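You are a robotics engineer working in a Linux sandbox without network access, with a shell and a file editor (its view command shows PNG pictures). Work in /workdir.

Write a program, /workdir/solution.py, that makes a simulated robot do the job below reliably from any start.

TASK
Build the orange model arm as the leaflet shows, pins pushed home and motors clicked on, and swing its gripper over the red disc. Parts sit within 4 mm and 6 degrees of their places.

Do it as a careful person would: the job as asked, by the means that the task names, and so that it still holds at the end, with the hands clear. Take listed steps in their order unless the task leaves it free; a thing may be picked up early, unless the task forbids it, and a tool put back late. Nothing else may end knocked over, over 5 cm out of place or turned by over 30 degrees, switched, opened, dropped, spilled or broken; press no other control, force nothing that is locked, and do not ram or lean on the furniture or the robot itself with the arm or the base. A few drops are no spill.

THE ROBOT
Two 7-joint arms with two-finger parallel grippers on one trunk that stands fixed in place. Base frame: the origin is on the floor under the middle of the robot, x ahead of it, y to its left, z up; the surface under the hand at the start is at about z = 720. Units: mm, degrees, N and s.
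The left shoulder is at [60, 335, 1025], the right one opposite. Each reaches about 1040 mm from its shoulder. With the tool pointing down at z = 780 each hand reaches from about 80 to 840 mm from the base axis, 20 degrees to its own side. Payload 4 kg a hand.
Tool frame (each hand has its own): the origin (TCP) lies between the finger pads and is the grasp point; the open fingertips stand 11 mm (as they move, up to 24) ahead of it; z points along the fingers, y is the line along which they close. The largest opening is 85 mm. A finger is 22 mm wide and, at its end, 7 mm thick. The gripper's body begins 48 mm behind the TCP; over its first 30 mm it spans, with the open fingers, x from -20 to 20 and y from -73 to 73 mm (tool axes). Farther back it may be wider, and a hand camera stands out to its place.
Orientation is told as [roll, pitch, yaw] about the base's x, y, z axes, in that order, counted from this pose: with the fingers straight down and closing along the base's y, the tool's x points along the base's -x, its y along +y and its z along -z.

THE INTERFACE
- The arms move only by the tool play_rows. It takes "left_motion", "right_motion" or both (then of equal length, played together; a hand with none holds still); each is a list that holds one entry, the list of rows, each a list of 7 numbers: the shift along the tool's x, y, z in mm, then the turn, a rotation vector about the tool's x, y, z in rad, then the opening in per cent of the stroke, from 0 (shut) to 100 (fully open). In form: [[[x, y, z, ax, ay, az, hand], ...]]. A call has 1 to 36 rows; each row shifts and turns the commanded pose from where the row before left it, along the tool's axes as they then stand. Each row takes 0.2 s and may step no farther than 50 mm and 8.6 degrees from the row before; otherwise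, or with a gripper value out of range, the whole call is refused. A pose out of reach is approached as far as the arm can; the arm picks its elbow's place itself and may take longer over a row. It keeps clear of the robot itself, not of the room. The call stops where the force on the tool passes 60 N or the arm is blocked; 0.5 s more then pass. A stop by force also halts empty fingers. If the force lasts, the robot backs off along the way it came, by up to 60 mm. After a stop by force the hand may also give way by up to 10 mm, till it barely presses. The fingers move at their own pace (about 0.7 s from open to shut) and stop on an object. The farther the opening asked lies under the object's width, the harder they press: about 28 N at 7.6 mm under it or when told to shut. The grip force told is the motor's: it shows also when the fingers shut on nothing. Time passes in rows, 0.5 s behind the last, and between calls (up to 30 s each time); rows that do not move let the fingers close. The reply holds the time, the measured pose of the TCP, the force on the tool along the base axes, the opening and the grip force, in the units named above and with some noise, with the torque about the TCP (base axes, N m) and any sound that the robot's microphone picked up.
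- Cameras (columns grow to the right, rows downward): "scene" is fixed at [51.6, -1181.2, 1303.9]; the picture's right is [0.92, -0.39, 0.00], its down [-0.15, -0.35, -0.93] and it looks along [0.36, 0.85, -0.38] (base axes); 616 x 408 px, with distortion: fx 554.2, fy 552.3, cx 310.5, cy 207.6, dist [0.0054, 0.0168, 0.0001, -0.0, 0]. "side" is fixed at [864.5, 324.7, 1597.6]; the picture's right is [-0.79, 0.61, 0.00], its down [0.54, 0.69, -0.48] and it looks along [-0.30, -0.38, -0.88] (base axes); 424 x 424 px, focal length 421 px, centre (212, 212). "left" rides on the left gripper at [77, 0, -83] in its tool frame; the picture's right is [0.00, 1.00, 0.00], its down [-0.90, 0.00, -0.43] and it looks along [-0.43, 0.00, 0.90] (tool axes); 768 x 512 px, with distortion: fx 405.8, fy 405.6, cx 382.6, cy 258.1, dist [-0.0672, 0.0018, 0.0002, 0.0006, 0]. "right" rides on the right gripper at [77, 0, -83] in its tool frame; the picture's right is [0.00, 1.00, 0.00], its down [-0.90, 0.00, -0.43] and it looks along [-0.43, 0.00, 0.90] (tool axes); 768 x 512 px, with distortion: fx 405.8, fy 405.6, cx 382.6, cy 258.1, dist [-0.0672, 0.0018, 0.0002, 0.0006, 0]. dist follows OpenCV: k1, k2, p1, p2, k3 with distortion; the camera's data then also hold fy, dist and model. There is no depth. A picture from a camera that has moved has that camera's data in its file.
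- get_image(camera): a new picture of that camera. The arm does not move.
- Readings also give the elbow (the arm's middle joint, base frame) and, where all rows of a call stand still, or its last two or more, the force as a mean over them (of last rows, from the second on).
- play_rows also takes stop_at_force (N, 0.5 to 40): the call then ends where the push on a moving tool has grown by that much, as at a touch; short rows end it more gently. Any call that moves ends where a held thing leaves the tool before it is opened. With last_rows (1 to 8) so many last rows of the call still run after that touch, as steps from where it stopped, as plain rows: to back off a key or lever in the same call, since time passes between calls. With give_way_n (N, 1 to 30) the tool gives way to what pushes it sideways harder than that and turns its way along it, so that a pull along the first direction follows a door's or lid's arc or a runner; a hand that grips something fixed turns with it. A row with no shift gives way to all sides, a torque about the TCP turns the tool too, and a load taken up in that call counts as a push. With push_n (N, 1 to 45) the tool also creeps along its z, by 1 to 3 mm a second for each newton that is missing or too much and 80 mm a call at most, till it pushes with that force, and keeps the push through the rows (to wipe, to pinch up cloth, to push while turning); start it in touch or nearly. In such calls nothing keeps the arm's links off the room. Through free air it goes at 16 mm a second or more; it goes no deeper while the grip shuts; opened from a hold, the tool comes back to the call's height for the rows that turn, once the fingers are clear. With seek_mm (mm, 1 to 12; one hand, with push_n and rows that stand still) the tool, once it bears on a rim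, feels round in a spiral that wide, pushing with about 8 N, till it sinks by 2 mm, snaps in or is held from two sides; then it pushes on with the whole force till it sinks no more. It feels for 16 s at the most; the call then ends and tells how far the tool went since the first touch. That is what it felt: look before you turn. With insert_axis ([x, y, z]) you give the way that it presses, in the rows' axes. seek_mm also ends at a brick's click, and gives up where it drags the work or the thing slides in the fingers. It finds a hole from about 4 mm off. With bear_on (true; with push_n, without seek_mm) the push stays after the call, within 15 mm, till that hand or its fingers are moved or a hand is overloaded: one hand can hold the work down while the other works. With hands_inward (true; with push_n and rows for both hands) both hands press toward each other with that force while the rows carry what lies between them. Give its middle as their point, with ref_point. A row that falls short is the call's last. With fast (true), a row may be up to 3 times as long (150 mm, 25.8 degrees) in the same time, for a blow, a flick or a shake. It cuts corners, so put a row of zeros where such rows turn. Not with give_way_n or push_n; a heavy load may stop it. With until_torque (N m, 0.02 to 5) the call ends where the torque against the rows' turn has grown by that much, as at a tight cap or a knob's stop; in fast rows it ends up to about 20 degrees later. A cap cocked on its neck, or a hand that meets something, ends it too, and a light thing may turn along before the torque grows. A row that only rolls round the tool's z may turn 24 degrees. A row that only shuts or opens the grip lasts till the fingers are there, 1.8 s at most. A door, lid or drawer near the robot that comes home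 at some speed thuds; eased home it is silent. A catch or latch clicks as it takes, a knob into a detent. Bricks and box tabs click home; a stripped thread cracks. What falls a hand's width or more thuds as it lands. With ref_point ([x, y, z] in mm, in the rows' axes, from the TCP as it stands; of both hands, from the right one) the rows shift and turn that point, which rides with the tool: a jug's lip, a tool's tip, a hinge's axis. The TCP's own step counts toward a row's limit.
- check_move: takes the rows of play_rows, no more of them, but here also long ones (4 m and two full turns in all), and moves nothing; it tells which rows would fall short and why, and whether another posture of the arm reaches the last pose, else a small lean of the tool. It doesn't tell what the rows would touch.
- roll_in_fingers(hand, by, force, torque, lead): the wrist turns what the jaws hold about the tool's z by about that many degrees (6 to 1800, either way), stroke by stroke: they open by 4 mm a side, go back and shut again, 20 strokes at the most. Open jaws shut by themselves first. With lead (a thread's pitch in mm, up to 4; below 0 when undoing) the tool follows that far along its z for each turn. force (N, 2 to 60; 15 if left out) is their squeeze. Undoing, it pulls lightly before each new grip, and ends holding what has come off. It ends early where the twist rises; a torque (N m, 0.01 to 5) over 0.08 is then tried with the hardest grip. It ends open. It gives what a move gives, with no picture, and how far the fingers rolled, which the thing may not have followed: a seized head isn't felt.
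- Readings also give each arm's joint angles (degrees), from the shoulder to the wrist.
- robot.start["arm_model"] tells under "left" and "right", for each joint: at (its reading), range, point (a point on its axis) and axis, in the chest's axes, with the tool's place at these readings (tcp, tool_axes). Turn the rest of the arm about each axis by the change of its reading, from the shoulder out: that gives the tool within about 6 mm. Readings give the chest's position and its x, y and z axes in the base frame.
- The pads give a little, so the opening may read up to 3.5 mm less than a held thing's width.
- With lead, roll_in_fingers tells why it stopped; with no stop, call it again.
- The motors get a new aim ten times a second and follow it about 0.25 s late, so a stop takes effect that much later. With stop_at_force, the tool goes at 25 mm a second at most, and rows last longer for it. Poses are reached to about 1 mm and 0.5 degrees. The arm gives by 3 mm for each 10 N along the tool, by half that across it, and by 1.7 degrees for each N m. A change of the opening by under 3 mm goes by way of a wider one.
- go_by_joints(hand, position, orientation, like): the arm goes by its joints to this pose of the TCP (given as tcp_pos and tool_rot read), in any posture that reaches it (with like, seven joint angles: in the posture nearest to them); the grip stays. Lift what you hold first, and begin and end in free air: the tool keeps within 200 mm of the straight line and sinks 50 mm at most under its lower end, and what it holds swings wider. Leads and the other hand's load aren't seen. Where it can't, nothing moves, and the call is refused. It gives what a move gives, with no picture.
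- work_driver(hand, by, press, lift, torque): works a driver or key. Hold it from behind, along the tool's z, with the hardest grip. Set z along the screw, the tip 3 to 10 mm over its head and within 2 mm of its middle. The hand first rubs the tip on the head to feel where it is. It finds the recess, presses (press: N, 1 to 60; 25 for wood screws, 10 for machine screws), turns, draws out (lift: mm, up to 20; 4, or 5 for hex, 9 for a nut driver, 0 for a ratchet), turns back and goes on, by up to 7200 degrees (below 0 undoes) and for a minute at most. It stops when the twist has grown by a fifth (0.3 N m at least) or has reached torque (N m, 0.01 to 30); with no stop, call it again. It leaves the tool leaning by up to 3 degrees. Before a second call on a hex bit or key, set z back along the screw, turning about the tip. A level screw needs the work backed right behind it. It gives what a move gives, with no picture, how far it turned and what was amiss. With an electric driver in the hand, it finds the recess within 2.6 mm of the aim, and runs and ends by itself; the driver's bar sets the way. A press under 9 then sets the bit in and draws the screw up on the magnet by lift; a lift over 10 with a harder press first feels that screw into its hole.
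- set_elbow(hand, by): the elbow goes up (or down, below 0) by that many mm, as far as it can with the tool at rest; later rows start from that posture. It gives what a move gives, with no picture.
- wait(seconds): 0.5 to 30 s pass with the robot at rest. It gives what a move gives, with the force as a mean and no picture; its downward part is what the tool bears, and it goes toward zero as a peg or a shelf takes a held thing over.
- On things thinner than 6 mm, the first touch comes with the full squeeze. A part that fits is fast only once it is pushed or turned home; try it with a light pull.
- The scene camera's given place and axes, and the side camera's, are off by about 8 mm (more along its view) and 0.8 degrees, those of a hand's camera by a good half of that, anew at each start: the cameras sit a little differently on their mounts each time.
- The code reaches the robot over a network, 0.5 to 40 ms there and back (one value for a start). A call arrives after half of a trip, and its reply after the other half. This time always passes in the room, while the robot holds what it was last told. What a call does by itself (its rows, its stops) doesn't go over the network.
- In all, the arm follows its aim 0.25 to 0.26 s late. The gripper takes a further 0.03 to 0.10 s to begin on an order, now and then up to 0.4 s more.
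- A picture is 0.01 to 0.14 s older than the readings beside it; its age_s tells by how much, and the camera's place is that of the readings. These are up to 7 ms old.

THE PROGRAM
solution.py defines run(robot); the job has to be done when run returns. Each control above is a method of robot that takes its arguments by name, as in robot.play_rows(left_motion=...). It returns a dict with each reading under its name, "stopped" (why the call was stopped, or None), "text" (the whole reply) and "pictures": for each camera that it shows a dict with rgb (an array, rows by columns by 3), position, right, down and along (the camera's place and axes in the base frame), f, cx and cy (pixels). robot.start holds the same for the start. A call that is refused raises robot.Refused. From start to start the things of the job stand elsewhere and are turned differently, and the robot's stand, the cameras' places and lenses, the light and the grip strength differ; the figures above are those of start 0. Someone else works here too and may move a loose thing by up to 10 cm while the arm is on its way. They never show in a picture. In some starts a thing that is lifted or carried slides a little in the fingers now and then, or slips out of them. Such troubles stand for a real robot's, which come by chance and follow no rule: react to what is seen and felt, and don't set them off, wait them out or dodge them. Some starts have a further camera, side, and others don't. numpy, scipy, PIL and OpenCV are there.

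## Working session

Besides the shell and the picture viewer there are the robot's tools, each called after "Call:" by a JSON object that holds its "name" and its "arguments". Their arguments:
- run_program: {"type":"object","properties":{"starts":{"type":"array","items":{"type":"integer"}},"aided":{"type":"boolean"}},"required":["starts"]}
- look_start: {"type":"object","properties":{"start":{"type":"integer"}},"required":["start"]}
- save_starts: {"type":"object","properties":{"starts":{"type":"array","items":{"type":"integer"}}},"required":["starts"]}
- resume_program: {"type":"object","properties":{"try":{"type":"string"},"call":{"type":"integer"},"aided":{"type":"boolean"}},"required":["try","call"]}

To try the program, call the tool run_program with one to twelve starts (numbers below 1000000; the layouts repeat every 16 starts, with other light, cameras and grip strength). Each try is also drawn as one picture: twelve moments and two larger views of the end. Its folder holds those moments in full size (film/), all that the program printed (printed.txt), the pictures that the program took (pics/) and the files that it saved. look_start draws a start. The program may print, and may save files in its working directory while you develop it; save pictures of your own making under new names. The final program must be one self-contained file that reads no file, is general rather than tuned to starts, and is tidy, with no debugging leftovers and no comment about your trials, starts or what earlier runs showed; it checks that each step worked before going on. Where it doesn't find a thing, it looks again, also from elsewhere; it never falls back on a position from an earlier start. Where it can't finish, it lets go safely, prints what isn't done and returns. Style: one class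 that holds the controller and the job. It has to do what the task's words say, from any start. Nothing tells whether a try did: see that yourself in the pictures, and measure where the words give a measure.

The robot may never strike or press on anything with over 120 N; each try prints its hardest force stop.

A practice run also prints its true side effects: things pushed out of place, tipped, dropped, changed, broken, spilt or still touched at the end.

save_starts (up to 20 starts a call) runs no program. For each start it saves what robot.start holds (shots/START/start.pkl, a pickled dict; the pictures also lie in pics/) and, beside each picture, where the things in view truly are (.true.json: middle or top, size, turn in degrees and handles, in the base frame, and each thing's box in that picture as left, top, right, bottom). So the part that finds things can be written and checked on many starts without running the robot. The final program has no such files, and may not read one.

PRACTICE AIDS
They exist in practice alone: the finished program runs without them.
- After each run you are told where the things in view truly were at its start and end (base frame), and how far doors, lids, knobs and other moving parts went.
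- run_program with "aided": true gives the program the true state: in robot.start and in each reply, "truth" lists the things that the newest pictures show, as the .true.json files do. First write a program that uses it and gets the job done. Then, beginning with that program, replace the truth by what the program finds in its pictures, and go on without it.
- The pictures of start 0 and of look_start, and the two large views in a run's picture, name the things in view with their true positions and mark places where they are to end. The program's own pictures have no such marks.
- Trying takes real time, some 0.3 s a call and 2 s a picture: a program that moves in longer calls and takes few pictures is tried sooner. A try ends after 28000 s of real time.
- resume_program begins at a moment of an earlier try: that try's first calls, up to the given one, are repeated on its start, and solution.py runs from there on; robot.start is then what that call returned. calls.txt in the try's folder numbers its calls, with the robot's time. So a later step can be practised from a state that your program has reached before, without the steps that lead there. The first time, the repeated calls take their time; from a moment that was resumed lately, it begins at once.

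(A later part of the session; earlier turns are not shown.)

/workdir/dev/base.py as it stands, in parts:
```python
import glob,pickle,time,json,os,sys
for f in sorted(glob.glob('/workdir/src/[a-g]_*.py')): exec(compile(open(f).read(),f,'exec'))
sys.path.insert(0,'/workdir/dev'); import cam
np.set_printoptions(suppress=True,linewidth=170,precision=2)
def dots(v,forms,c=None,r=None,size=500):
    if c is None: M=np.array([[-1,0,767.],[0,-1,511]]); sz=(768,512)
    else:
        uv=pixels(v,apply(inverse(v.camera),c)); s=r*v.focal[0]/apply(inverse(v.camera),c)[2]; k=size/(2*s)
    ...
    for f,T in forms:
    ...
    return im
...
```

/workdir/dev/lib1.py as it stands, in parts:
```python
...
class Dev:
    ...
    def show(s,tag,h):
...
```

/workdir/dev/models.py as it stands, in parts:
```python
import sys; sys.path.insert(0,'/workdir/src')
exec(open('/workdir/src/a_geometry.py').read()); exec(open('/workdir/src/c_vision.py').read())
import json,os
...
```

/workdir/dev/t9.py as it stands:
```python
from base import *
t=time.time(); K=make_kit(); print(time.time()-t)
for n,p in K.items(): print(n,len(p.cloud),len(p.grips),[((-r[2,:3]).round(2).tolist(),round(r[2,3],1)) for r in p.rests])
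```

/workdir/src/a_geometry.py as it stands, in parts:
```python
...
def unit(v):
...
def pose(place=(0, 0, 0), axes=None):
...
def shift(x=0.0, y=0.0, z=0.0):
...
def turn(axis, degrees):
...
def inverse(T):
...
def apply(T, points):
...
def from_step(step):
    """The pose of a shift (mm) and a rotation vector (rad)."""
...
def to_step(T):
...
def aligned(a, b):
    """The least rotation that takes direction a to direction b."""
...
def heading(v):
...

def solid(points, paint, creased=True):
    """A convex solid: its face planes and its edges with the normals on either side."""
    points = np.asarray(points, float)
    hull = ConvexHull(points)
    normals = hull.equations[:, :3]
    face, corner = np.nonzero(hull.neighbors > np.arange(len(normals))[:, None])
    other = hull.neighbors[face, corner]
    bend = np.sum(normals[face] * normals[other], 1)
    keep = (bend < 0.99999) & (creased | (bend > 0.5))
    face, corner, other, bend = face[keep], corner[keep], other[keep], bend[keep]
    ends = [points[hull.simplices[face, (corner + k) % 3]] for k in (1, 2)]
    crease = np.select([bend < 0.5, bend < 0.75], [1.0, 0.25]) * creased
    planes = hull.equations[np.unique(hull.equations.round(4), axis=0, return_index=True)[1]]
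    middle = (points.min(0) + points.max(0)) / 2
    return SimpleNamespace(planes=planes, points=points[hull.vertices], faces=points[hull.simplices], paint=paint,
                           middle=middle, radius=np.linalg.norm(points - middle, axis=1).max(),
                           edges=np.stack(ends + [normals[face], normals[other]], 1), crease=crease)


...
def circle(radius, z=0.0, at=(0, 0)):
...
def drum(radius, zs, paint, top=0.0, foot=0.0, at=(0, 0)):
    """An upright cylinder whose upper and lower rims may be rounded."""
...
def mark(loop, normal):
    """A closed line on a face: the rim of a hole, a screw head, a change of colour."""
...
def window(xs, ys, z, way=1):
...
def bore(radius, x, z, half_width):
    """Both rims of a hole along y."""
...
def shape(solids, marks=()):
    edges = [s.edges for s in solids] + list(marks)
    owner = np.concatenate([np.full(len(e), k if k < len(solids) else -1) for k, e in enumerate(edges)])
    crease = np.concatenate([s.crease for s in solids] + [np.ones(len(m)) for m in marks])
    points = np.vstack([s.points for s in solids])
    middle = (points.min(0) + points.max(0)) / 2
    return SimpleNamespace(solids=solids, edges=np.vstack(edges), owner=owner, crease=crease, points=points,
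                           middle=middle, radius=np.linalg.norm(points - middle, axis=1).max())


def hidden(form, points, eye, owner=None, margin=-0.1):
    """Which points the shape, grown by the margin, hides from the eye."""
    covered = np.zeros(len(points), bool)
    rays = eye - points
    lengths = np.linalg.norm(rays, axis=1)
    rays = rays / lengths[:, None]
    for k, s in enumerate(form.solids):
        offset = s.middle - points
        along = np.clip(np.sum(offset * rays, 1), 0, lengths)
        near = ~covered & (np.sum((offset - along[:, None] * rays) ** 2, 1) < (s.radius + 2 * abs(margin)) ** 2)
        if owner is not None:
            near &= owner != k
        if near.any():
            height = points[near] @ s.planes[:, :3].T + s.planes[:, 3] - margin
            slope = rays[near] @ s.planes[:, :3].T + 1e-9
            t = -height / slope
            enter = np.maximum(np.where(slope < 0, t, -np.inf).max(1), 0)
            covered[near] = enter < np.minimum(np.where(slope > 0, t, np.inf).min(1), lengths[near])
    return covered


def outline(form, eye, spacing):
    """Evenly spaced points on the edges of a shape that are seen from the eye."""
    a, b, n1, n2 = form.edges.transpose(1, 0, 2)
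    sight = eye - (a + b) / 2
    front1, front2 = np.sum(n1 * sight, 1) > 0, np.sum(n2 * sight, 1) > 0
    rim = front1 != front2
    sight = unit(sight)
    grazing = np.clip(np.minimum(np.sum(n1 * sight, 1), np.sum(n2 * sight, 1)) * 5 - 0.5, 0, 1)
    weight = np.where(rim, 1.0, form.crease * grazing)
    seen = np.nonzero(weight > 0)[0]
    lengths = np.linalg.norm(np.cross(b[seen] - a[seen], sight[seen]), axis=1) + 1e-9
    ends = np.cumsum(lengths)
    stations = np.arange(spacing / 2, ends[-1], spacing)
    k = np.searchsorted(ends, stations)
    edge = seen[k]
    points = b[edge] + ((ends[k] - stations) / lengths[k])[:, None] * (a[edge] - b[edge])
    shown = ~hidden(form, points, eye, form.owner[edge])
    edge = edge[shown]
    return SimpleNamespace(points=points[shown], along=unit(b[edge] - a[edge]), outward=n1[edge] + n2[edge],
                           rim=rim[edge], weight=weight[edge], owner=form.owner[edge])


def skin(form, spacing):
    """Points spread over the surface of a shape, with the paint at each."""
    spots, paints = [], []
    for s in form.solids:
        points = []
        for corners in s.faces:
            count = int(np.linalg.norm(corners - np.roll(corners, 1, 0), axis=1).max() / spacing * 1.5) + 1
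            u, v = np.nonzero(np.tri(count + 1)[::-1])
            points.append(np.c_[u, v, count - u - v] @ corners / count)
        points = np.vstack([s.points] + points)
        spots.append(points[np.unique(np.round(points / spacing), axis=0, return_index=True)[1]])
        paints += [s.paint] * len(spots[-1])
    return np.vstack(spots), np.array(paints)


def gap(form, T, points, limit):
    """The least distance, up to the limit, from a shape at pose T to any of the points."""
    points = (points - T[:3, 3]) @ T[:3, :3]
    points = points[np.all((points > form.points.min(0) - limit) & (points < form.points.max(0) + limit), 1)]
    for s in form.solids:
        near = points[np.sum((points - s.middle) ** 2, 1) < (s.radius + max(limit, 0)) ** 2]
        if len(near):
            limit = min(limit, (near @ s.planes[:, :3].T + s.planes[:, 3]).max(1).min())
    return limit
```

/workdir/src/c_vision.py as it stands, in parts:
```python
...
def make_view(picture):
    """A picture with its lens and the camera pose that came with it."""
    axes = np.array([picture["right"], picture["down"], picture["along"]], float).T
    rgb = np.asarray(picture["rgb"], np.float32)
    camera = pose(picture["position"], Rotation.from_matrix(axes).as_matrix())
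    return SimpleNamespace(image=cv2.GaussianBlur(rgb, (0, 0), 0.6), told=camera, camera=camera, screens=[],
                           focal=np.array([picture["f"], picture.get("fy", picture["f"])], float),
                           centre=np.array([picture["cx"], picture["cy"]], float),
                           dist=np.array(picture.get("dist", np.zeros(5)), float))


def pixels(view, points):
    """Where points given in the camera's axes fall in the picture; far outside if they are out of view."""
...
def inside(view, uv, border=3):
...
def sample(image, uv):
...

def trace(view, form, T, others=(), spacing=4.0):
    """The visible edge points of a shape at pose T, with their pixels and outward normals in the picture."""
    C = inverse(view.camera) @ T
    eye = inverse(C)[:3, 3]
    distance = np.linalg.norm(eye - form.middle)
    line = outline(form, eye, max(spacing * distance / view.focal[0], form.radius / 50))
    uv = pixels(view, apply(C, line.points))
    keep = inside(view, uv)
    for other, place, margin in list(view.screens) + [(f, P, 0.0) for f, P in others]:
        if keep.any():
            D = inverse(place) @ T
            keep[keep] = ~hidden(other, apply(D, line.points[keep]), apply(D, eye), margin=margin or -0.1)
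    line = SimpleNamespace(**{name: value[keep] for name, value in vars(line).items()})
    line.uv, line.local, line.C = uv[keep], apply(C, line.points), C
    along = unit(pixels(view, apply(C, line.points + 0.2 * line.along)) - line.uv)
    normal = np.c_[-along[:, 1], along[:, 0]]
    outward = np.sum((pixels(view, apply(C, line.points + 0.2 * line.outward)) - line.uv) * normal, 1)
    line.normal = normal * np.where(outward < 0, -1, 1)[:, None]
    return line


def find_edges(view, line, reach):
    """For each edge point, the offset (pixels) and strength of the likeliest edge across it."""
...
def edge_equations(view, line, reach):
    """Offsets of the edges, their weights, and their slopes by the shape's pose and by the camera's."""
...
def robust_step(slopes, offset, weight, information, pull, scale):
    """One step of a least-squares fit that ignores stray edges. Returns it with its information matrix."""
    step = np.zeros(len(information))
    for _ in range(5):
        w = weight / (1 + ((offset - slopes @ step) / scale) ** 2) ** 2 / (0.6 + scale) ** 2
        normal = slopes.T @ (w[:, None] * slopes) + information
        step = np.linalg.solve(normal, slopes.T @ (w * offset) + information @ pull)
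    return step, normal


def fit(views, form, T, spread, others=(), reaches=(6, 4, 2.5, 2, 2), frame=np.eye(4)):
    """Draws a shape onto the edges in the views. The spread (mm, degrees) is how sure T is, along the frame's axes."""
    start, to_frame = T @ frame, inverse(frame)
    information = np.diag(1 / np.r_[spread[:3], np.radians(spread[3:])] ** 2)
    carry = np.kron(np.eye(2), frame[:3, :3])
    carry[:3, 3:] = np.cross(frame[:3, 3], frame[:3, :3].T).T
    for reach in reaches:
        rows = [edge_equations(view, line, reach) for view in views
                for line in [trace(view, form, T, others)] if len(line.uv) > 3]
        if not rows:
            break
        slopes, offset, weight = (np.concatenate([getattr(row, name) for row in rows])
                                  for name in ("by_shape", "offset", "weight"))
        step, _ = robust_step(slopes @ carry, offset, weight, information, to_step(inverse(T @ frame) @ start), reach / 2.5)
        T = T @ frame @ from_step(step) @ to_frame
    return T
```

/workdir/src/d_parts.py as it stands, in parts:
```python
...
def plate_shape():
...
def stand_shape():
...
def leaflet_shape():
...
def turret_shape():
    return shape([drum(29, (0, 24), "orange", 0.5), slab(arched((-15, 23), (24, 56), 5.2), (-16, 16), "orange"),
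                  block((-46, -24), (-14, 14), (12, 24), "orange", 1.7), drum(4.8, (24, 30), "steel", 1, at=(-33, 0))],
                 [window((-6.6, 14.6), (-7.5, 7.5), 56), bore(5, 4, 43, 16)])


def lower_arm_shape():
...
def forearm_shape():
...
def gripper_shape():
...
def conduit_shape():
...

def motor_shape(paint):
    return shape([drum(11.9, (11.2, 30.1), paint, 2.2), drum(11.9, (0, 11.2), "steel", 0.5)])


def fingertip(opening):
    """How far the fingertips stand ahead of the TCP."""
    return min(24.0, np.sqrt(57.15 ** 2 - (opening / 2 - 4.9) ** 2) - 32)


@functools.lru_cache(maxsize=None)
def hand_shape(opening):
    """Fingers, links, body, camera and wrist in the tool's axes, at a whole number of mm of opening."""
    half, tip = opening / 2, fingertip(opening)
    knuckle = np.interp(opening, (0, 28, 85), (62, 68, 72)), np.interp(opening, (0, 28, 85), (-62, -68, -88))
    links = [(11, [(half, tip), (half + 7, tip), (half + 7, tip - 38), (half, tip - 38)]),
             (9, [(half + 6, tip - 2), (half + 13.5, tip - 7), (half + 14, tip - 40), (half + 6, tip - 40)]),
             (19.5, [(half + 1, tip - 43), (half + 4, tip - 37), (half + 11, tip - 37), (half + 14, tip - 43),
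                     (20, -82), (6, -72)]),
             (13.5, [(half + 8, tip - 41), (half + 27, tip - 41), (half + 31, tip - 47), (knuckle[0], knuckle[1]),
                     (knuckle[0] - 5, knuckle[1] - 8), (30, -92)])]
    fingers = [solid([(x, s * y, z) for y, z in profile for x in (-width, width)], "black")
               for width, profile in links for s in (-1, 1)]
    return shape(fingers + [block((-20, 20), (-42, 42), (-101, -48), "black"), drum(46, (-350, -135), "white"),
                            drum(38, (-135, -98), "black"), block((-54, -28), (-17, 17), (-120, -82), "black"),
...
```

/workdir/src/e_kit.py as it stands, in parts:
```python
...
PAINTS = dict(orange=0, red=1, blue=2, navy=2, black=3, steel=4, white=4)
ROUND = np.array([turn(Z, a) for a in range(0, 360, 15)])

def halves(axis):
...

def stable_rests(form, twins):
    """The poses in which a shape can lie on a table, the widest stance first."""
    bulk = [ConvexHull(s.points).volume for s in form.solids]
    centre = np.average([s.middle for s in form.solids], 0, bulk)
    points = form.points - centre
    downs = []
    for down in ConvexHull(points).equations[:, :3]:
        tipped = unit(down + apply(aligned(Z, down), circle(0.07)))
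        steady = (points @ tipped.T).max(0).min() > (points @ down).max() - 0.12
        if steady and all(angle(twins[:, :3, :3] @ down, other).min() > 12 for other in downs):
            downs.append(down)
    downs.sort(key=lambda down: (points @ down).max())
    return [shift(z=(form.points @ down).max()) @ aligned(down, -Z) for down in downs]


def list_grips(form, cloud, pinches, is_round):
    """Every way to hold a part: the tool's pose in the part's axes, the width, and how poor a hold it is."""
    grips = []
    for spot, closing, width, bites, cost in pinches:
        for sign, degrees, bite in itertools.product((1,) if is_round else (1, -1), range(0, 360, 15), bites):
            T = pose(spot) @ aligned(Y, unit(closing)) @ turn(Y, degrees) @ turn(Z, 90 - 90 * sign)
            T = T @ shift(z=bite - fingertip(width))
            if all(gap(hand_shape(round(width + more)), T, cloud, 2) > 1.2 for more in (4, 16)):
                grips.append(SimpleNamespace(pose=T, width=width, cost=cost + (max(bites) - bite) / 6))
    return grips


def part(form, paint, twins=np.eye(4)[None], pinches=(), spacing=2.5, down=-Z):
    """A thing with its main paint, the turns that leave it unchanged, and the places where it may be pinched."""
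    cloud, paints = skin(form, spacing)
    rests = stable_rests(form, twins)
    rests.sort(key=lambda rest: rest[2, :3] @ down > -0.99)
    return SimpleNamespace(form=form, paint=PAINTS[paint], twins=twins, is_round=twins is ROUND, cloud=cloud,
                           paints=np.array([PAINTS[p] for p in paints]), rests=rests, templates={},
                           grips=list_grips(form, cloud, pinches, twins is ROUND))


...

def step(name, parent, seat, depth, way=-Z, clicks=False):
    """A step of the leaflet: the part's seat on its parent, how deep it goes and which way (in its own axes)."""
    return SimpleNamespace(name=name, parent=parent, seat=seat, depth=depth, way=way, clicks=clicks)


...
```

```bash
cd /workdir && python3 - <<'EOF'
s=open('src/a_geometry.py').read()
a=s.index('        points = []\n        for corners in s.faces'); b=s.index('        paints += [s.paint]')
s=s[:a]+'''        points = [s.points]
        for corners in s.faces:
            sides = np.linalg.norm(np.roll(corners, 1, 0) - np.roll(corners, 2, 0), axis=1)
            apex, left, right = np.roll(corners, -sides.argmin(), 0)
            base = np.linspace(left, right, int(1.5 * sides.min() / spacing) + 2)
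            points.append(np.linspace(apex, base, int(1.5 * sides.max() / spacing) + 2).reshape(-1, 3))
        points = np.vstack(points)
        spots.append(points[np.unique(np.round(points / spacing) @ (1, 1e3, 1e6), return_index=True)[1]])
'''+s[b:]
open('src/a_geometry.py','w').write(s)

s=open('src/d_parts.py').read()
s=s.replace('''[window((-6.6, 14.6), (-7.5, 7.5), 56), bore(5, 4, 43, 16)])''','''[window((-6.6, 14.6), (-7.5, 7.5), 56), bore(5, 4, 43, 16), mark(circle(9), -Z)])''')
s=s.replace('''def motor_shape(paint):
    return shape([drum(11.9, (11.2, 30.1), paint, 2.2), drum(11.9, (0, 11.2), "steel", 0.5)])
''','''def motor_shape(paint):
    return shape([drum(11.9, (11.2, 30.1), paint, 2.2), drum(11.9, (0, 11.2), "steel", 0.5)])


def pedestal_shape():
    return shape([drum(28.9, (0, 23.7), "black", 0.5), drum(8, (23.7, 46.3), "steel", 3)], [mark(circle(11), -Z)])


def post_shape():
    return shape([drum(15, (0, 15.8), "steel", 0.5), drum(9, (15.8, 60), "steel", 0.5), drum(5, (60, 69), "steel", 1.7)])


def cradle_shape():
    return shape([drum(22.8, (0, 19.7), "steel", 0.5)], [mark(circle(17.5, 19.7), Z), mark(circle(6), -Z)])


def disc_shape():
    return shape([drum(29, (6.6, 18.5), "red", 0.4, 0.4), drum(16, (0, 6.6), "red")])


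def pin_shape():
    return shape([drum(10.9, (-16.8, 0), "black", 1, 1.9), drum(4, (0, 31.4), "steel", 2.2)])
''')
open('src/d_parts.py','w').write(s)

s=open('src/e_kit.py').read()
a=s.index('def stable_rests'); b=s.index('def list_grips')
s=s[:a]+s[b:]
a=s.index('def part('); b=s.index('def step(')
s=s[:a]+'''def part(form, paint, twins=SINGLE, downs=(-Z,), pinches=(), spacing=2.5):
    """A thing with its main paint and the turns that leave it unchanged.

    downs: the sides on which it can lie, the usual one first.
    pinches: spot, closing axis, width, how far the fingertips may reach past the spot, and how poor a hold that is.
    """
    cloud, paints = skin(form, spacing)
    return SimpleNamespace(form=form, paint=PAINTS[paint], twins=twins, is_round=twins is ROUND, cloud=cloud,
                           paints=np.array([PAINTS[p] for p in paints]), templates={},
                           rests=[shift(z=(form.points @ down).max()) @ aligned(down, -Z) for down in unit(downs)],
                           grips=list_grips(form, cloud, pinches, twins is ROUND))


def make_kit():
    slant = (0.96, 0, 0.28)
    motor = [((0, 0, 19), Y, 24, (6, 10, 14), 0), ((0, 0, 11), Y, 24, (6, 9), 1)]
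    pin = part(pin_shape(), "black", ROUND, [(0.975, 0, 0.22), X, -Z],
               [((0, 0, z), Y, 22, (5, 7.5), cost) for z, cost in ((-8, 0), (-12, 0.3), (-15, 1), (-18, 2))])
    return {
        "plate": part(plate_shape(), "navy", spacing=4),
        "stand": part(stand_shape(), "steel"),
        "leaflet": part(leaflet_shape(), "white", spacing=8),
        "forearm": part(forearm_shape(), "orange", SINGLE, [-Z, Y, -Y, (0.05, 0.54, 0.84), (0.05, -0.54, 0.84)], [
            ((0, 0, 20), Y, 32, (8, 14), 0), ((35, 0, 16), Y, 24.4, (6, 10), 0.7), ((80, 0, 16), Y, 24.4, (6, 10), 2),
            ((80, 0, 16), Z, 19.6, (6, 12), 3), ((-40, 0, 9), Y, 28.6, (5,), 3)]),
        "lower arm": part(lower_arm_shape(), "orange", halves(Y), [-Y, Y, (0.97, 0, 0.23), -Z], [
            ((-7, 0, 30), X, 32.4, (6, 9), 0.5), ((-6, 0, 26), Y, 27.6, (8, 14), 0), ((-7, 0, 52), Y, 13, (8, 12), 1),
            ((-7, 0, 52), X, 20.4, (4, 10), 1.5), ((0, 0, 0), slant, 31.1, (4, 9), 0),
            ((-3, 0, 10), slant, 31.1, (4, 9), 0), ((0, 0, 0), Y, 27.6, (6, 11), 0)]),
        "turret": part(turret_shape(), "orange", SINGLE,
                       [-Z, (0, 0.93, 0.37), (0, -0.93, 0.37), (0.98, 0, 0.22), (-0.7, 0, 0.72), Z], [
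            ((4, 0, 42), Y, 32, (7, 13), 0), ((4, 0, 42), X, 38, (7, 13), 0.3), ((0, 0, 14), Y, 58, (5, 9), 1),
            ((0, 0, 14), (1, 1, 0), 58, (5, 9), 1), ((0, 0, 14), (1, -1, 0), 58, (5, 9), 1)]),
        "disc": part(disc_shape(), "red", ROUND, [-Z, Z, X], [((0, 0, 12.5), Y, 58, (5, 8), 0)]),
        "blue motor": part(motor_shape("blue"), "blue", ROUND, [-Z, X, Z], motor),
        "pedestal": part(pedestal_shape(), "black", ROUND, [-Z, X, (0.71, 0, 0.7)],
                         [((0, 0, 13), Y, 58, (5, 9), 0), ((0, 0, 35), Y, 16, (5, 9), 1.5)]),
        "conduit": part(conduit_shape(), "black", halves(Z), [-Z, (0, -0.99, 0.12)], [
            ((0, 0, 40.6), Y, 10.8, (7, 13), 0), ((39, 0, 7), Y, 17.6, (4,), 2.5), ((0, 0, 40.6), Z, 10.8, (2.5,), 3)]),
        "shoulder pin": pin,
        "elbow pin": pin,
        "black motor": part(motor_shape("black"), "black", ROUND, [-Z, X, Z], motor),
        "gripper": part(gripper_shape(), "white", halves(Z), [-Z, (0, -1, -0.1), (-1, 0, -0.1), Z], [
            ((0, 0, 72), X, 28, (4, 6.5), 0), ((0, 0, 72), Y, 26, (4, 6.5), 0), ((0, 0, 76), X, 28, (4, 6.5), 0.7),
            ((0, 0, 76), Y, 26, (4, 6.5), 0.7), ((0, 0, 42), X, 20, (5, 9), 1), ((0, 0, 42), Y, 18, (5, 9), 1)]),
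        "cradle": part(cradle_shape(), "steel", ROUND, [-Z, Z, X], [((0, 0, 11), Y, 45.6, (4, 7), 0)]),
        "post": part(post_shape(), "steel", ROUND, [-Z, (0.99, 0, 0.14)], [
            ((0, 0, 45), Y, 18, (6, 12), 0), ((0, 0, 30), Y, 18, (6, 10), 0.5), ((0, 0, 8), Y, 30, (4, 9), 2)])}


'''+s[b:]
s=s.replace('ROUND = np.array','SINGLE = np.eye(4)[None]\nROUND = np.array')
open('src/e_kit.py','w').write(s)
EOF
cat > src/f_search.py <<'EOF'


# ---------------------------------------------------------------- finding things in pictures

SIGHTS = np.array([(np.sqrt(1 - z * z) * np.cos(2.39996 * k), np.sqrt(1 - z * z) * np.sin(2.39996 * k), z)
                   for k, z in enumerate(np.linspace(-0.996, 0.996, 240))])


def ramp(value, low, high):
    return np.clip((value - low) / (high - low), 0, 1)


def paint_layers(image):
    """How well each pixel fits each paint. Glare washes colours out, so pale pixels count a little for them."""
    hue, rich, bright = cv2.split(cv2.cvtColor(image / 255, cv2.COLOR_RGB2HSV))
    light = bright / np.median(bright[::4, ::4])
    dull = ramp(rich * np.minimum(light, 1), 0.3, 0.18)
    washed = 0.3 * ramp(rich, 0.25, 0.12) * ramp(light, 0.95, 1.15)
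    coloured = [np.maximum(washed, ramp(abs((hue - middle + 180) % 360 - 180), width + 8, width)
                           * ramp(rich, least, least + 0.12) * ramp(light, 0.15, 0.3))
                for middle, width, least in ((26, 14, 0.22), (352, 12, 0.16), (218, 16, 0.15))]
    return np.dstack(coloured + [dull * ramp(light, 0.85, 0.6), dull * ramp(light, 0.3, 0.5)]).astype(np.float32)


def edge_layers(image, known):
    """How well each pixel lies near an edge in each of eight directions, leaving out the known edges."""
    image = cv2.GaussianBlur(image, (0, 0), 0.6)
    gx, gy = (cv2.Sobel(image, -1, *order, scale=1 / 8) for order in ((1, 0), (0, 1)))
    xx, yy, xy = (gx * gx).mean(2), (gy * gy).mean(2), (gx * gy).mean(2)
    strength, doubled = ramp(np.sqrt(xx + yy), 1.5, 6), np.arctan2(2 * xy, xx - yy)
    for u, v in np.round(known).astype(int):
        strength[max(v - 2, 0):v + 3, max(u - 2, 0):u + 3] = 0
    layers = [cv2.GaussianBlur(cv2.dilate(strength * ramp(np.cos(doubled - k * np.pi / 4), 0.5, 0.9), np.ones((3, 3))),
                               (0, 0), 1.0) for k in range(8)]
    return np.dstack([layers[k] - 0.4 * layers[k - 4] for k in range(8)])


def template(thing, sight):
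    """Edge points and painted points of a thing as seen from one of the SIGHTS."""
    if sight not in thing.templates:
        eye = thing.form.middle + 350 * SIGHTS[sight]
        line = outline(thing.form, eye, thing.form.radius / 25)
        share = np.cumsum(line.weight * (1 + line.rim))
        edge = np.searchsorted(share, (np.arange(48) + 0.5) / 48 * share[-1])
        some = np.arange(0, len(thing.cloud), len(thing.cloud) // 150)
        shown = some[~hidden(thing.form, thing.cloud[some], eye)]
        shown = shown[np.linspace(0, len(shown) - 1, 16).astype(int)]
        thing.templates[sight] = line.points[edge], line.along[edge], thing.cloud[shown], thing.paints[shown]
    return thing.templates[sight]


def look_up(view, layers, scale, points, layer, unseen):
    uv = pixels(view, points)
    u, v = (np.clip((uv[..., k] + 0.5) * scale, 0, layers.shape[1 - k] - 1).astype(int) for k in (0, 1))
    return np.where(inside(view, uv), layers[v, u, layer], unseen).mean(-1)


def match(view, thing, turns, spots, pitch, others=(), count=4):
    """Tries a thing in each of the turns, shifted to each of the spots (pitch mm apart). Gives the likeliest poses."""
    to_camera = inverse(view.camera)
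    middles = apply(to_camera, spots + apply(turns[0], thing.form.middle))
    seen = inside(view, pixels(view, middles), -0.3 * thing.form.radius)
    for form, T, _ in view.screens:
        to_screen = inverse(T) @ view.camera
        seen[seen] = ~hidden(form, apply(to_screen, middles[seen]), to_screen[:3, 3])
    if not seen.any():
        return []
    spots, middles = spots[seen], middles[seen]
    scale = min(1.0, 3.2 * np.median(middles[:, 2]) / view.focal[0] / pitch)
    paints = cv2.resize(view.paints, None, fx=scale, fy=scale, interpolation=cv2.INTER_AREA)
    known = np.vstack([np.zeros((0, 2))] + [trace(view, form, T, others, 3 / scale).uv for form, T in others])
    edges = edge_layers(cv2.resize(view.image, None, fx=scale, fy=scale, interpolation=cv2.INTER_AREA), known * scale)
    size = int(thing.form.radius * view.focal[0] / np.median(middles[:, 2]) * scale) | 1
    promise = np.dstack([cv2.blur(paints[..., thing.paint], (size, size)), cv2.blur(edges.max(2), (2 * size, 2 * size))])
    keep = np.all([look_up(view, promise, scale, middles[:, None], k, 0.5) > 0.07 for k in (0, 1)], 0)
    spots, found = spots[keep], []
    offsets = spots @ to_camera[:3, :3].T
    for T in turns if len(spots) else ():
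        C = to_camera @ T
        sights = np.argmax(-(apply(C, thing.form.middle) + offsets) @ C[:3, :3] @ SIGHTS.T.astype(np.float32), 1)
        for sight in np.unique(sights):
            points, along, painted, paint = template(thing, sight)
            group = np.nonzero(sights == sight)[0]
            colour = look_up(view, paints, scale, apply(C, painted) + offsets[group, None], paint, 0.5)
            group, colour = group[colour > 0.3], colour[colour > 0.3]
            if len(group):
                points = apply(C, points) + offsets[group, None]
                centre = points.mean(0)
                run = pixels(view, centre + along @ C[:3, :3].T) - pixels(view, centre)
                direction = np.round(np.arctan2(run[:, 0], -run[:, 1]) * 8 / np.pi).astype(int) % 8
                score = look_up(view, edges, scale, points, direction, 0.25) * (0.3 + 0.7 * colour)
                found += [(score[k], pose(spots[group[k]]) @ T) for k in np.argsort(-score)[:2]]
    best = []
    for score, T in sorted(found, key=lambda entry: -entry[0])[:200]:
        if score > 0.15 and len(best) < count and all(misfit(thing, T, other) > 3 * pitch for other in best):
            best.append(T)
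    return best


def misfit(thing, A, B):
    """How far (mm) the ends of a thing lie apart between two poses, whichever way round it looks the same."""
    ends = thing.form.middle + np.vstack([np.eye(3), -np.eye(3)]) * np.ptp(thing.form.points, axis=0) / 2
    if thing.is_round:
        return np.linalg.norm(apply(A, ends[[2, 5]]) - apply(B, ends[[2, 5]]), axis=1).max()
    return min(np.linalg.norm(apply(A, ends) - apply(B @ twin, ends), axis=1).max() for twin in thing.twins)


def rate(views, thing, T, others=()):
    """From 0 to 1, how well the views bear out a thing at pose T, and how much of it they show."""
    scores, shares = [], []
    for view in views:
        line = trace(view, thing.form, T, others)
        if len(line.uv) < 8:
            continue
        offset, strength = find_edges(view, line, 2.5)
        at, along = line.uv + offset[:, None] * line.normal, line.normal[:, ::-1] * (0.5, -0.5)
        askew = np.sqrt(np.mean((sample(view.image, at + along) - sample(view.image, at - along)) ** 2, 1))
        hits = ramp(strength, 1.5, 5) * ramp(abs(offset), 1.8, 0.8) * ramp(askew / (strength + 1), 0.7, 0.35)
        some = np.arange(0, len(thing.cloud), len(thing.cloud) // 200)
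        some = some[~hidden(thing.form, thing.cloud[some], inverse(line.C)[:3, 3])]
        uv = pixels(view, apply(line.C, thing.cloud[some]))
        shown = inside(view, uv) & ~covered(view, apply(T, thing.cloud[some]), others)
        if shown.any():
            u, v = np.round(uv[shown]).astype(int).T
            colour = view.paints[v, u, thing.paints[some[shown]]].mean()
            scores.append(np.average(hits, weights=line.weight * (1 + line.rim)) * min(1, 0.25 + colour))
            shares.append(shown.mean())
    shares = np.array(shares) ** 2
    return (np.dot(scores, shares) / (shares.sum() + 0.04), np.sqrt(shares.sum())) if scores else (0.0, 0.0)


def calibrate(views, form, seen, mounts):
    """Fits a fixed shape's pose and the cameras' mounts together, from its pose as seen in each view."""
    T, hands = seen[0], list(mounts)
    information = np.diag(1 / np.array([30, 30, 30, 1e-4, 1e-4, 0.2] + 2 * [5, 5, 5, 0.01, 0.01, 0.01]) ** 2)
    T = pose(T[:3, 3], turn(Z, heading(T[:3, 0]))[:3, :3])
    for reach in (2, 4, 3, 2, 2):
        slopes, offsets, weights = [], [], []
        for view, P in zip(views, seen):
            row = edge_equations(view, trace(view, form, P), reach)
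            slopes.append(np.hstack([row.by_shape] + [row.by_camera * (hand == view.hand) for hand in hands]))
            offsets.append(row.offset + row.by_shape @ to_step(inverse(T) @ P))
            weights.append(row.weight)
        pull = np.concatenate([np.zeros(6)] + [-to_step(mounts[hand]) for hand in hands])
        change = robust_step(np.vstack(slopes), np.concatenate(offsets), np.concatenate(weights), information, pull,
                             reach / 2.5 if seen[0] is T else 10)
        T = T @ from_step(change[:6])
        seen = [T] * len(views)
        mounts = {hand: mounts[hand] @ from_step(change[6 + 6 * k:]) for k, hand in enumerate(hands)}
        for view in views:
            view.camera = view.told @ mounts[view.hand]
    return T, mounts
EOF
python3 - <<'EOF'
s=open('/workdir/src/c_vision.py').read()
s=s.replace('''    return SimpleNamespace(image=cv2.GaussianBlur(rgb, (0, 0), 0.6), told=camera, camera=camera, screens=[],
''','''    image = cv2.GaussianBlur(rgb, (0, 0), 0.6)
    return SimpleNamespace(image=image, paints=paint_layers(image), told=camera, camera=camera, screens=[],
''')
s=s.replace('''    for other, place, margin in list(view.screens) + [(f, P, 0.0) for f, P in others]:
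        if keep.any():
            D = inverse(place) @ T
            keep[keep] = ~hidden(other, apply(D, line.points[keep]), apply(D, eye), margin=margin or -0.1)
''','''    keep[keep] = ~covered(view, apply(T, line.points[keep]), others)
''')
s=s.replace('''def trace(view''','''def covered(view, points, others):
    """Which points the hands or other things hide from the camera."""
    result = np.zeros(len(points), bool)
    for form, T, margin in view.screens + [(form, T, -0.6) for form, T in others] if len(points) else ():
        back = inverse(T)
        result |= hidden(form, apply(back, points), apply(back, view.camera[:3, 3]), margin=margin)
    return result


def trace(view''')
s=s.replace("    return step, normal\n","    return step\n").replace(" Returns it with its information matrix.","").replace("step, _ = robust_step","step = robust_step")
open('/workdir/src/c_vision.py','w').write(s)
s=open('/workdir/src/a_geometry.py').read()
s=s.replace('''    for k, s in enumerate(form.solids):
        offset = s.middle - points
        along = np.clip(np.sum(offset * rays, 1), 0, lengths)
        near = ~covered & (np.sum((offset - along[:, None] * rays) ** 2, 1) < (s.radius + 2 * abs(margin)) ** 2)
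''','''
    def passes(body):
        offset = body.middle - points
        along = np.clip(np.sum(offset * rays, 1), 0, lengths)
        return np.sum((offset - along[:, None] * rays) ** 2, 1) < (body.radius + 2 * abs(margin)) ** 2

    for k, s in enumerate(form.solids if passes(form).any() else ()):
        near = ~covered & passes(s)
''')
open('/workdir/src/a_geometry.py','w').write(s)
EOF
cd dev && python3 t9.py | head -1
```

```text
20.072355031967163
```

```bash
cd /workdir/dev && python3 -m cProfile -s tottime t9.py | grep -A14 tottime | cut -c1-140; python3 -c "
import numpy as np,time
a=np.random.rand(3000,3);b=np.random.rand(3,3)
t=time.time()
for i in range(1000): a@b
print(time.time()-t)
t=time.time()
for i in range(1000): np.all(a>0.5,1)
print(time.time()-t)
t=time.time()
for i in range(1000): np.sum(a**2,1)
print(time.time()-t)
"
```

```text
   ncalls  tottime  percall  cumtime  percall filename:lineno(function)
     5096    8.048    0.002   16.364    0.003 a_geometry.py:223(gap)
   203029    7.508    0.000    7.508    0.000 {method 'reduce' of 'numpy.ufunc' objects}
    19340    0.578    0.000    0.790    0.000 numeric.py:1219(roll)
    12996    0.523    0.000    0.857    0.000 function_base.py:26(linspace)
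     9446    0.450    0.000    0.924    0.000 a_geometry.py:32(turn)
    31085    0.411    0.000    0.701    0.000 _linalg.py:2623(norm)
    75401    0.375    0.000    5.640    0.000 fromnumeric.py:69(_wrapreduction)
    52397    0.352    0.000    0.522    0.000 numeric.py:1420(normalize_axis_tuple)
     5216    0.301    0.000    0.952    0.000 numeric.py:1556(cross)
    74961    0.297    0.000    5.979    0.000 fromnumeric.py:2338(sum)
       15    0.291    0.019    2.307    0.154 a_geometry.py:207(skin)
      440    0.279    0.001    0.580    0.001 a_geometry.py:77(solid)
    20986    0.259    0.000    0.753    0.000 a_geometry.py:15(unit)
       15    0.184    0.012   20.017    1.334 e_kit.py:14(list_grips)
0.013029336929321289
0.11459994316101074
0.10152602195739746
```

```bash
cd /workdir && python3 - <<'EOF'
s=open('src/a_geometry.py').read()
a=s.index('def gap(')
s=s[:a]+'''def gap(form, T, points, limit):
    """The least distance, up to the limit, from a shape at pose T to any of the points."""
    def around(body, columns):
        near = abs(columns - body.middle[:, None]) < body.reach[:, None] + max(limit, 0)
        return columns[:, near[0] & near[1] & near[2]]

    columns = around(form, T[:3, :3].T @ points.T - (T[:3, 3] @ T[:3, :3])[:, None])
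    for s in form.solids if columns.size else ():
        near = around(s, columns)
        if near.size:
            limit = min(limit, (s.planes[:, :3] @ near + s.planes[:, 3:]).max(0).min())
    return limit
'''
s=s.replace('''    middle = (points.min(0) + points.max(0)) / 2
    return SimpleNamespace(planes=planes, points=points[hull.vertices], faces=points[hull.simplices], paint=paint,
                           middle=middle, radius=np.linalg.norm(points - middle, axis=1).max(),
                           edges=np.stack(ends + [normals[face], normals[other]], 1), crease=crease)
''','''    return SimpleNamespace(planes=planes, faces=points[hull.simplices], paint=paint, crease=crease,
                           edges=np.stack(ends + [normals[face], normals[other]], 1), **extent(points[hull.vertices]))
''')
s=s.replace('''    points = np.vstack([s.points for s in solids])
    middle = (points.min(0) + points.max(0)) / 2
    return SimpleNamespace(solids=solids, edges=np.vstack(edges), owner=owner, crease=crease, points=points,
                           middle=middle, radius=np.linalg.norm(points - middle, axis=1).max())
''','''    return SimpleNamespace(solids=solids, edges=np.vstack(edges), owner=owner, crease=crease,
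                           **extent(np.vstack([s.points for s in solids])))
''')
s=s.replace('''def solid(points''','''def extent(points):
    middle = (points.min(0) + points.max(0)) / 2
    return dict(points=points, middle=middle, reach=points.max(0) - middle,
                radius=np.linalg.norm(points - middle, axis=1).max())


def solid(points''')
a=s.index('    rays = eye - points'); b=s.index('def outline')
s=s[:a]+'''    lengths = np.linalg.norm(eye - points, axis=1)
    rays = (points - eye) / lengths[:, None]

    def passes(body):
        offset = body.middle - eye
        along = rays @ offset
        nearest = np.minimum(np.maximum(along, 0), lengths)
        return offset @ offset - nearest * (2 * along - nearest) < (body.radius + 2 * abs(margin)) ** 2

    for k, s in enumerate(form.solids if passes(form).any() else ()):
        near = ~covered & passes(s)
        if owner is not None:
            near &= owner != k
        if near.any():
            slope = s.planes[:, :3] @ rays[near].T + 1e-9
            t = (margin - s.planes @ np.r_[eye, 1])[:, None] / slope
            enter = np.maximum(np.where(slope < 0, t, 0).max(0), 0)
            covered[near] = enter < np.minimum(np.where(slope > 0, t, np.inf).min(0), lengths[near])
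    return covered


'''+s[b:]
open('src/a_geometry.py','w').write(s)
s=open('src/f_search.py').read()
s=s.replace("np.ptp(thing.form.points, axis=0) / 2","thing.form.reach")
open('src/f_search.py','w').write(s)
s=open('src/e_kit.py').read()
s=s.replace('''        for sign, degrees, bite in itertools.product((1,) if is_round else (1, -1), range(0, 360, 15), bites):
            T = pose(spot) @ aligned(Y, unit(closing)) @ turn(Y, degrees) @ turn(Z, 90 - 90 * sign)
            T = T @ shift(z=bite - fingertip(width))
            if all(gap(hand_shape(round(width + more)), T, cloud, 2) > 1.2 for more in (4, 16)):
                grips.append(SimpleNamespace(pose=T, width=width, cost=cost + (max(bites) - bite) / 6))
''','''        for roll, degrees in itertools.product((0,) if is_round else (0, 180), range(0, 360, 15)):
            facing = pose(spot) @ aligned(Y, closing) @ turn(Y, degrees) @ turn(Z, roll)
            for bite in bites:
                T = facing @ shift(z=bite - fingertip(width))
                if gap(hand_shape(round(width + 4)), T, cloud, 2) > 1.2:
                    grips.append(SimpleNamespace(pose=T, width=width, cost=cost + (max(bites) - bite) / 6))
''')
open('src/e_kit.py','w').write(s)
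EOF
cd dev; python3 t9.py | cut -c1-40
```

```text
8.67672610282898
plate 4366 0 [([-0.0, -0.0, -1.0], np.fl
stand 5790 0 [([-0.0, -0.0, -1.0], np.fl
leaflet 6273 0 [([-0.0, -0.0, -1.0], np.
forearm 4835 214 [([-0.0, -0.0, -1.0], n
lower arm 3409 278 [([-0.0, -1.0, -0.0],
turret 3171 232 [([-0.0, -0.0, -1.0], np
disc 1596 48 [([-0.0, -0.0, -1.0], np.fl
blue motor 700 120 [([-0.0, -0.0, -1.0],
pedestal 1928 53 [([-0.0, -0.0, -1.0], n
conduit 1592 102 [([-0.0, -0.0, -1.0], n
shoulder pin 472 192 [([0.98, -0.0, 0.22
elbow pin 472 192 [([0.98, -0.0, 0.22], 
black motor 700 120 [([-0.0, -0.0, -1.0]
gripper 1426 464 [([-0.0, -0.0, -1.0], n
cradle 1082 48 [([-0.0, -0.0, -1.0], np.
post 1141 103 [([-0.0, -0.0, -1.0], np.f
```

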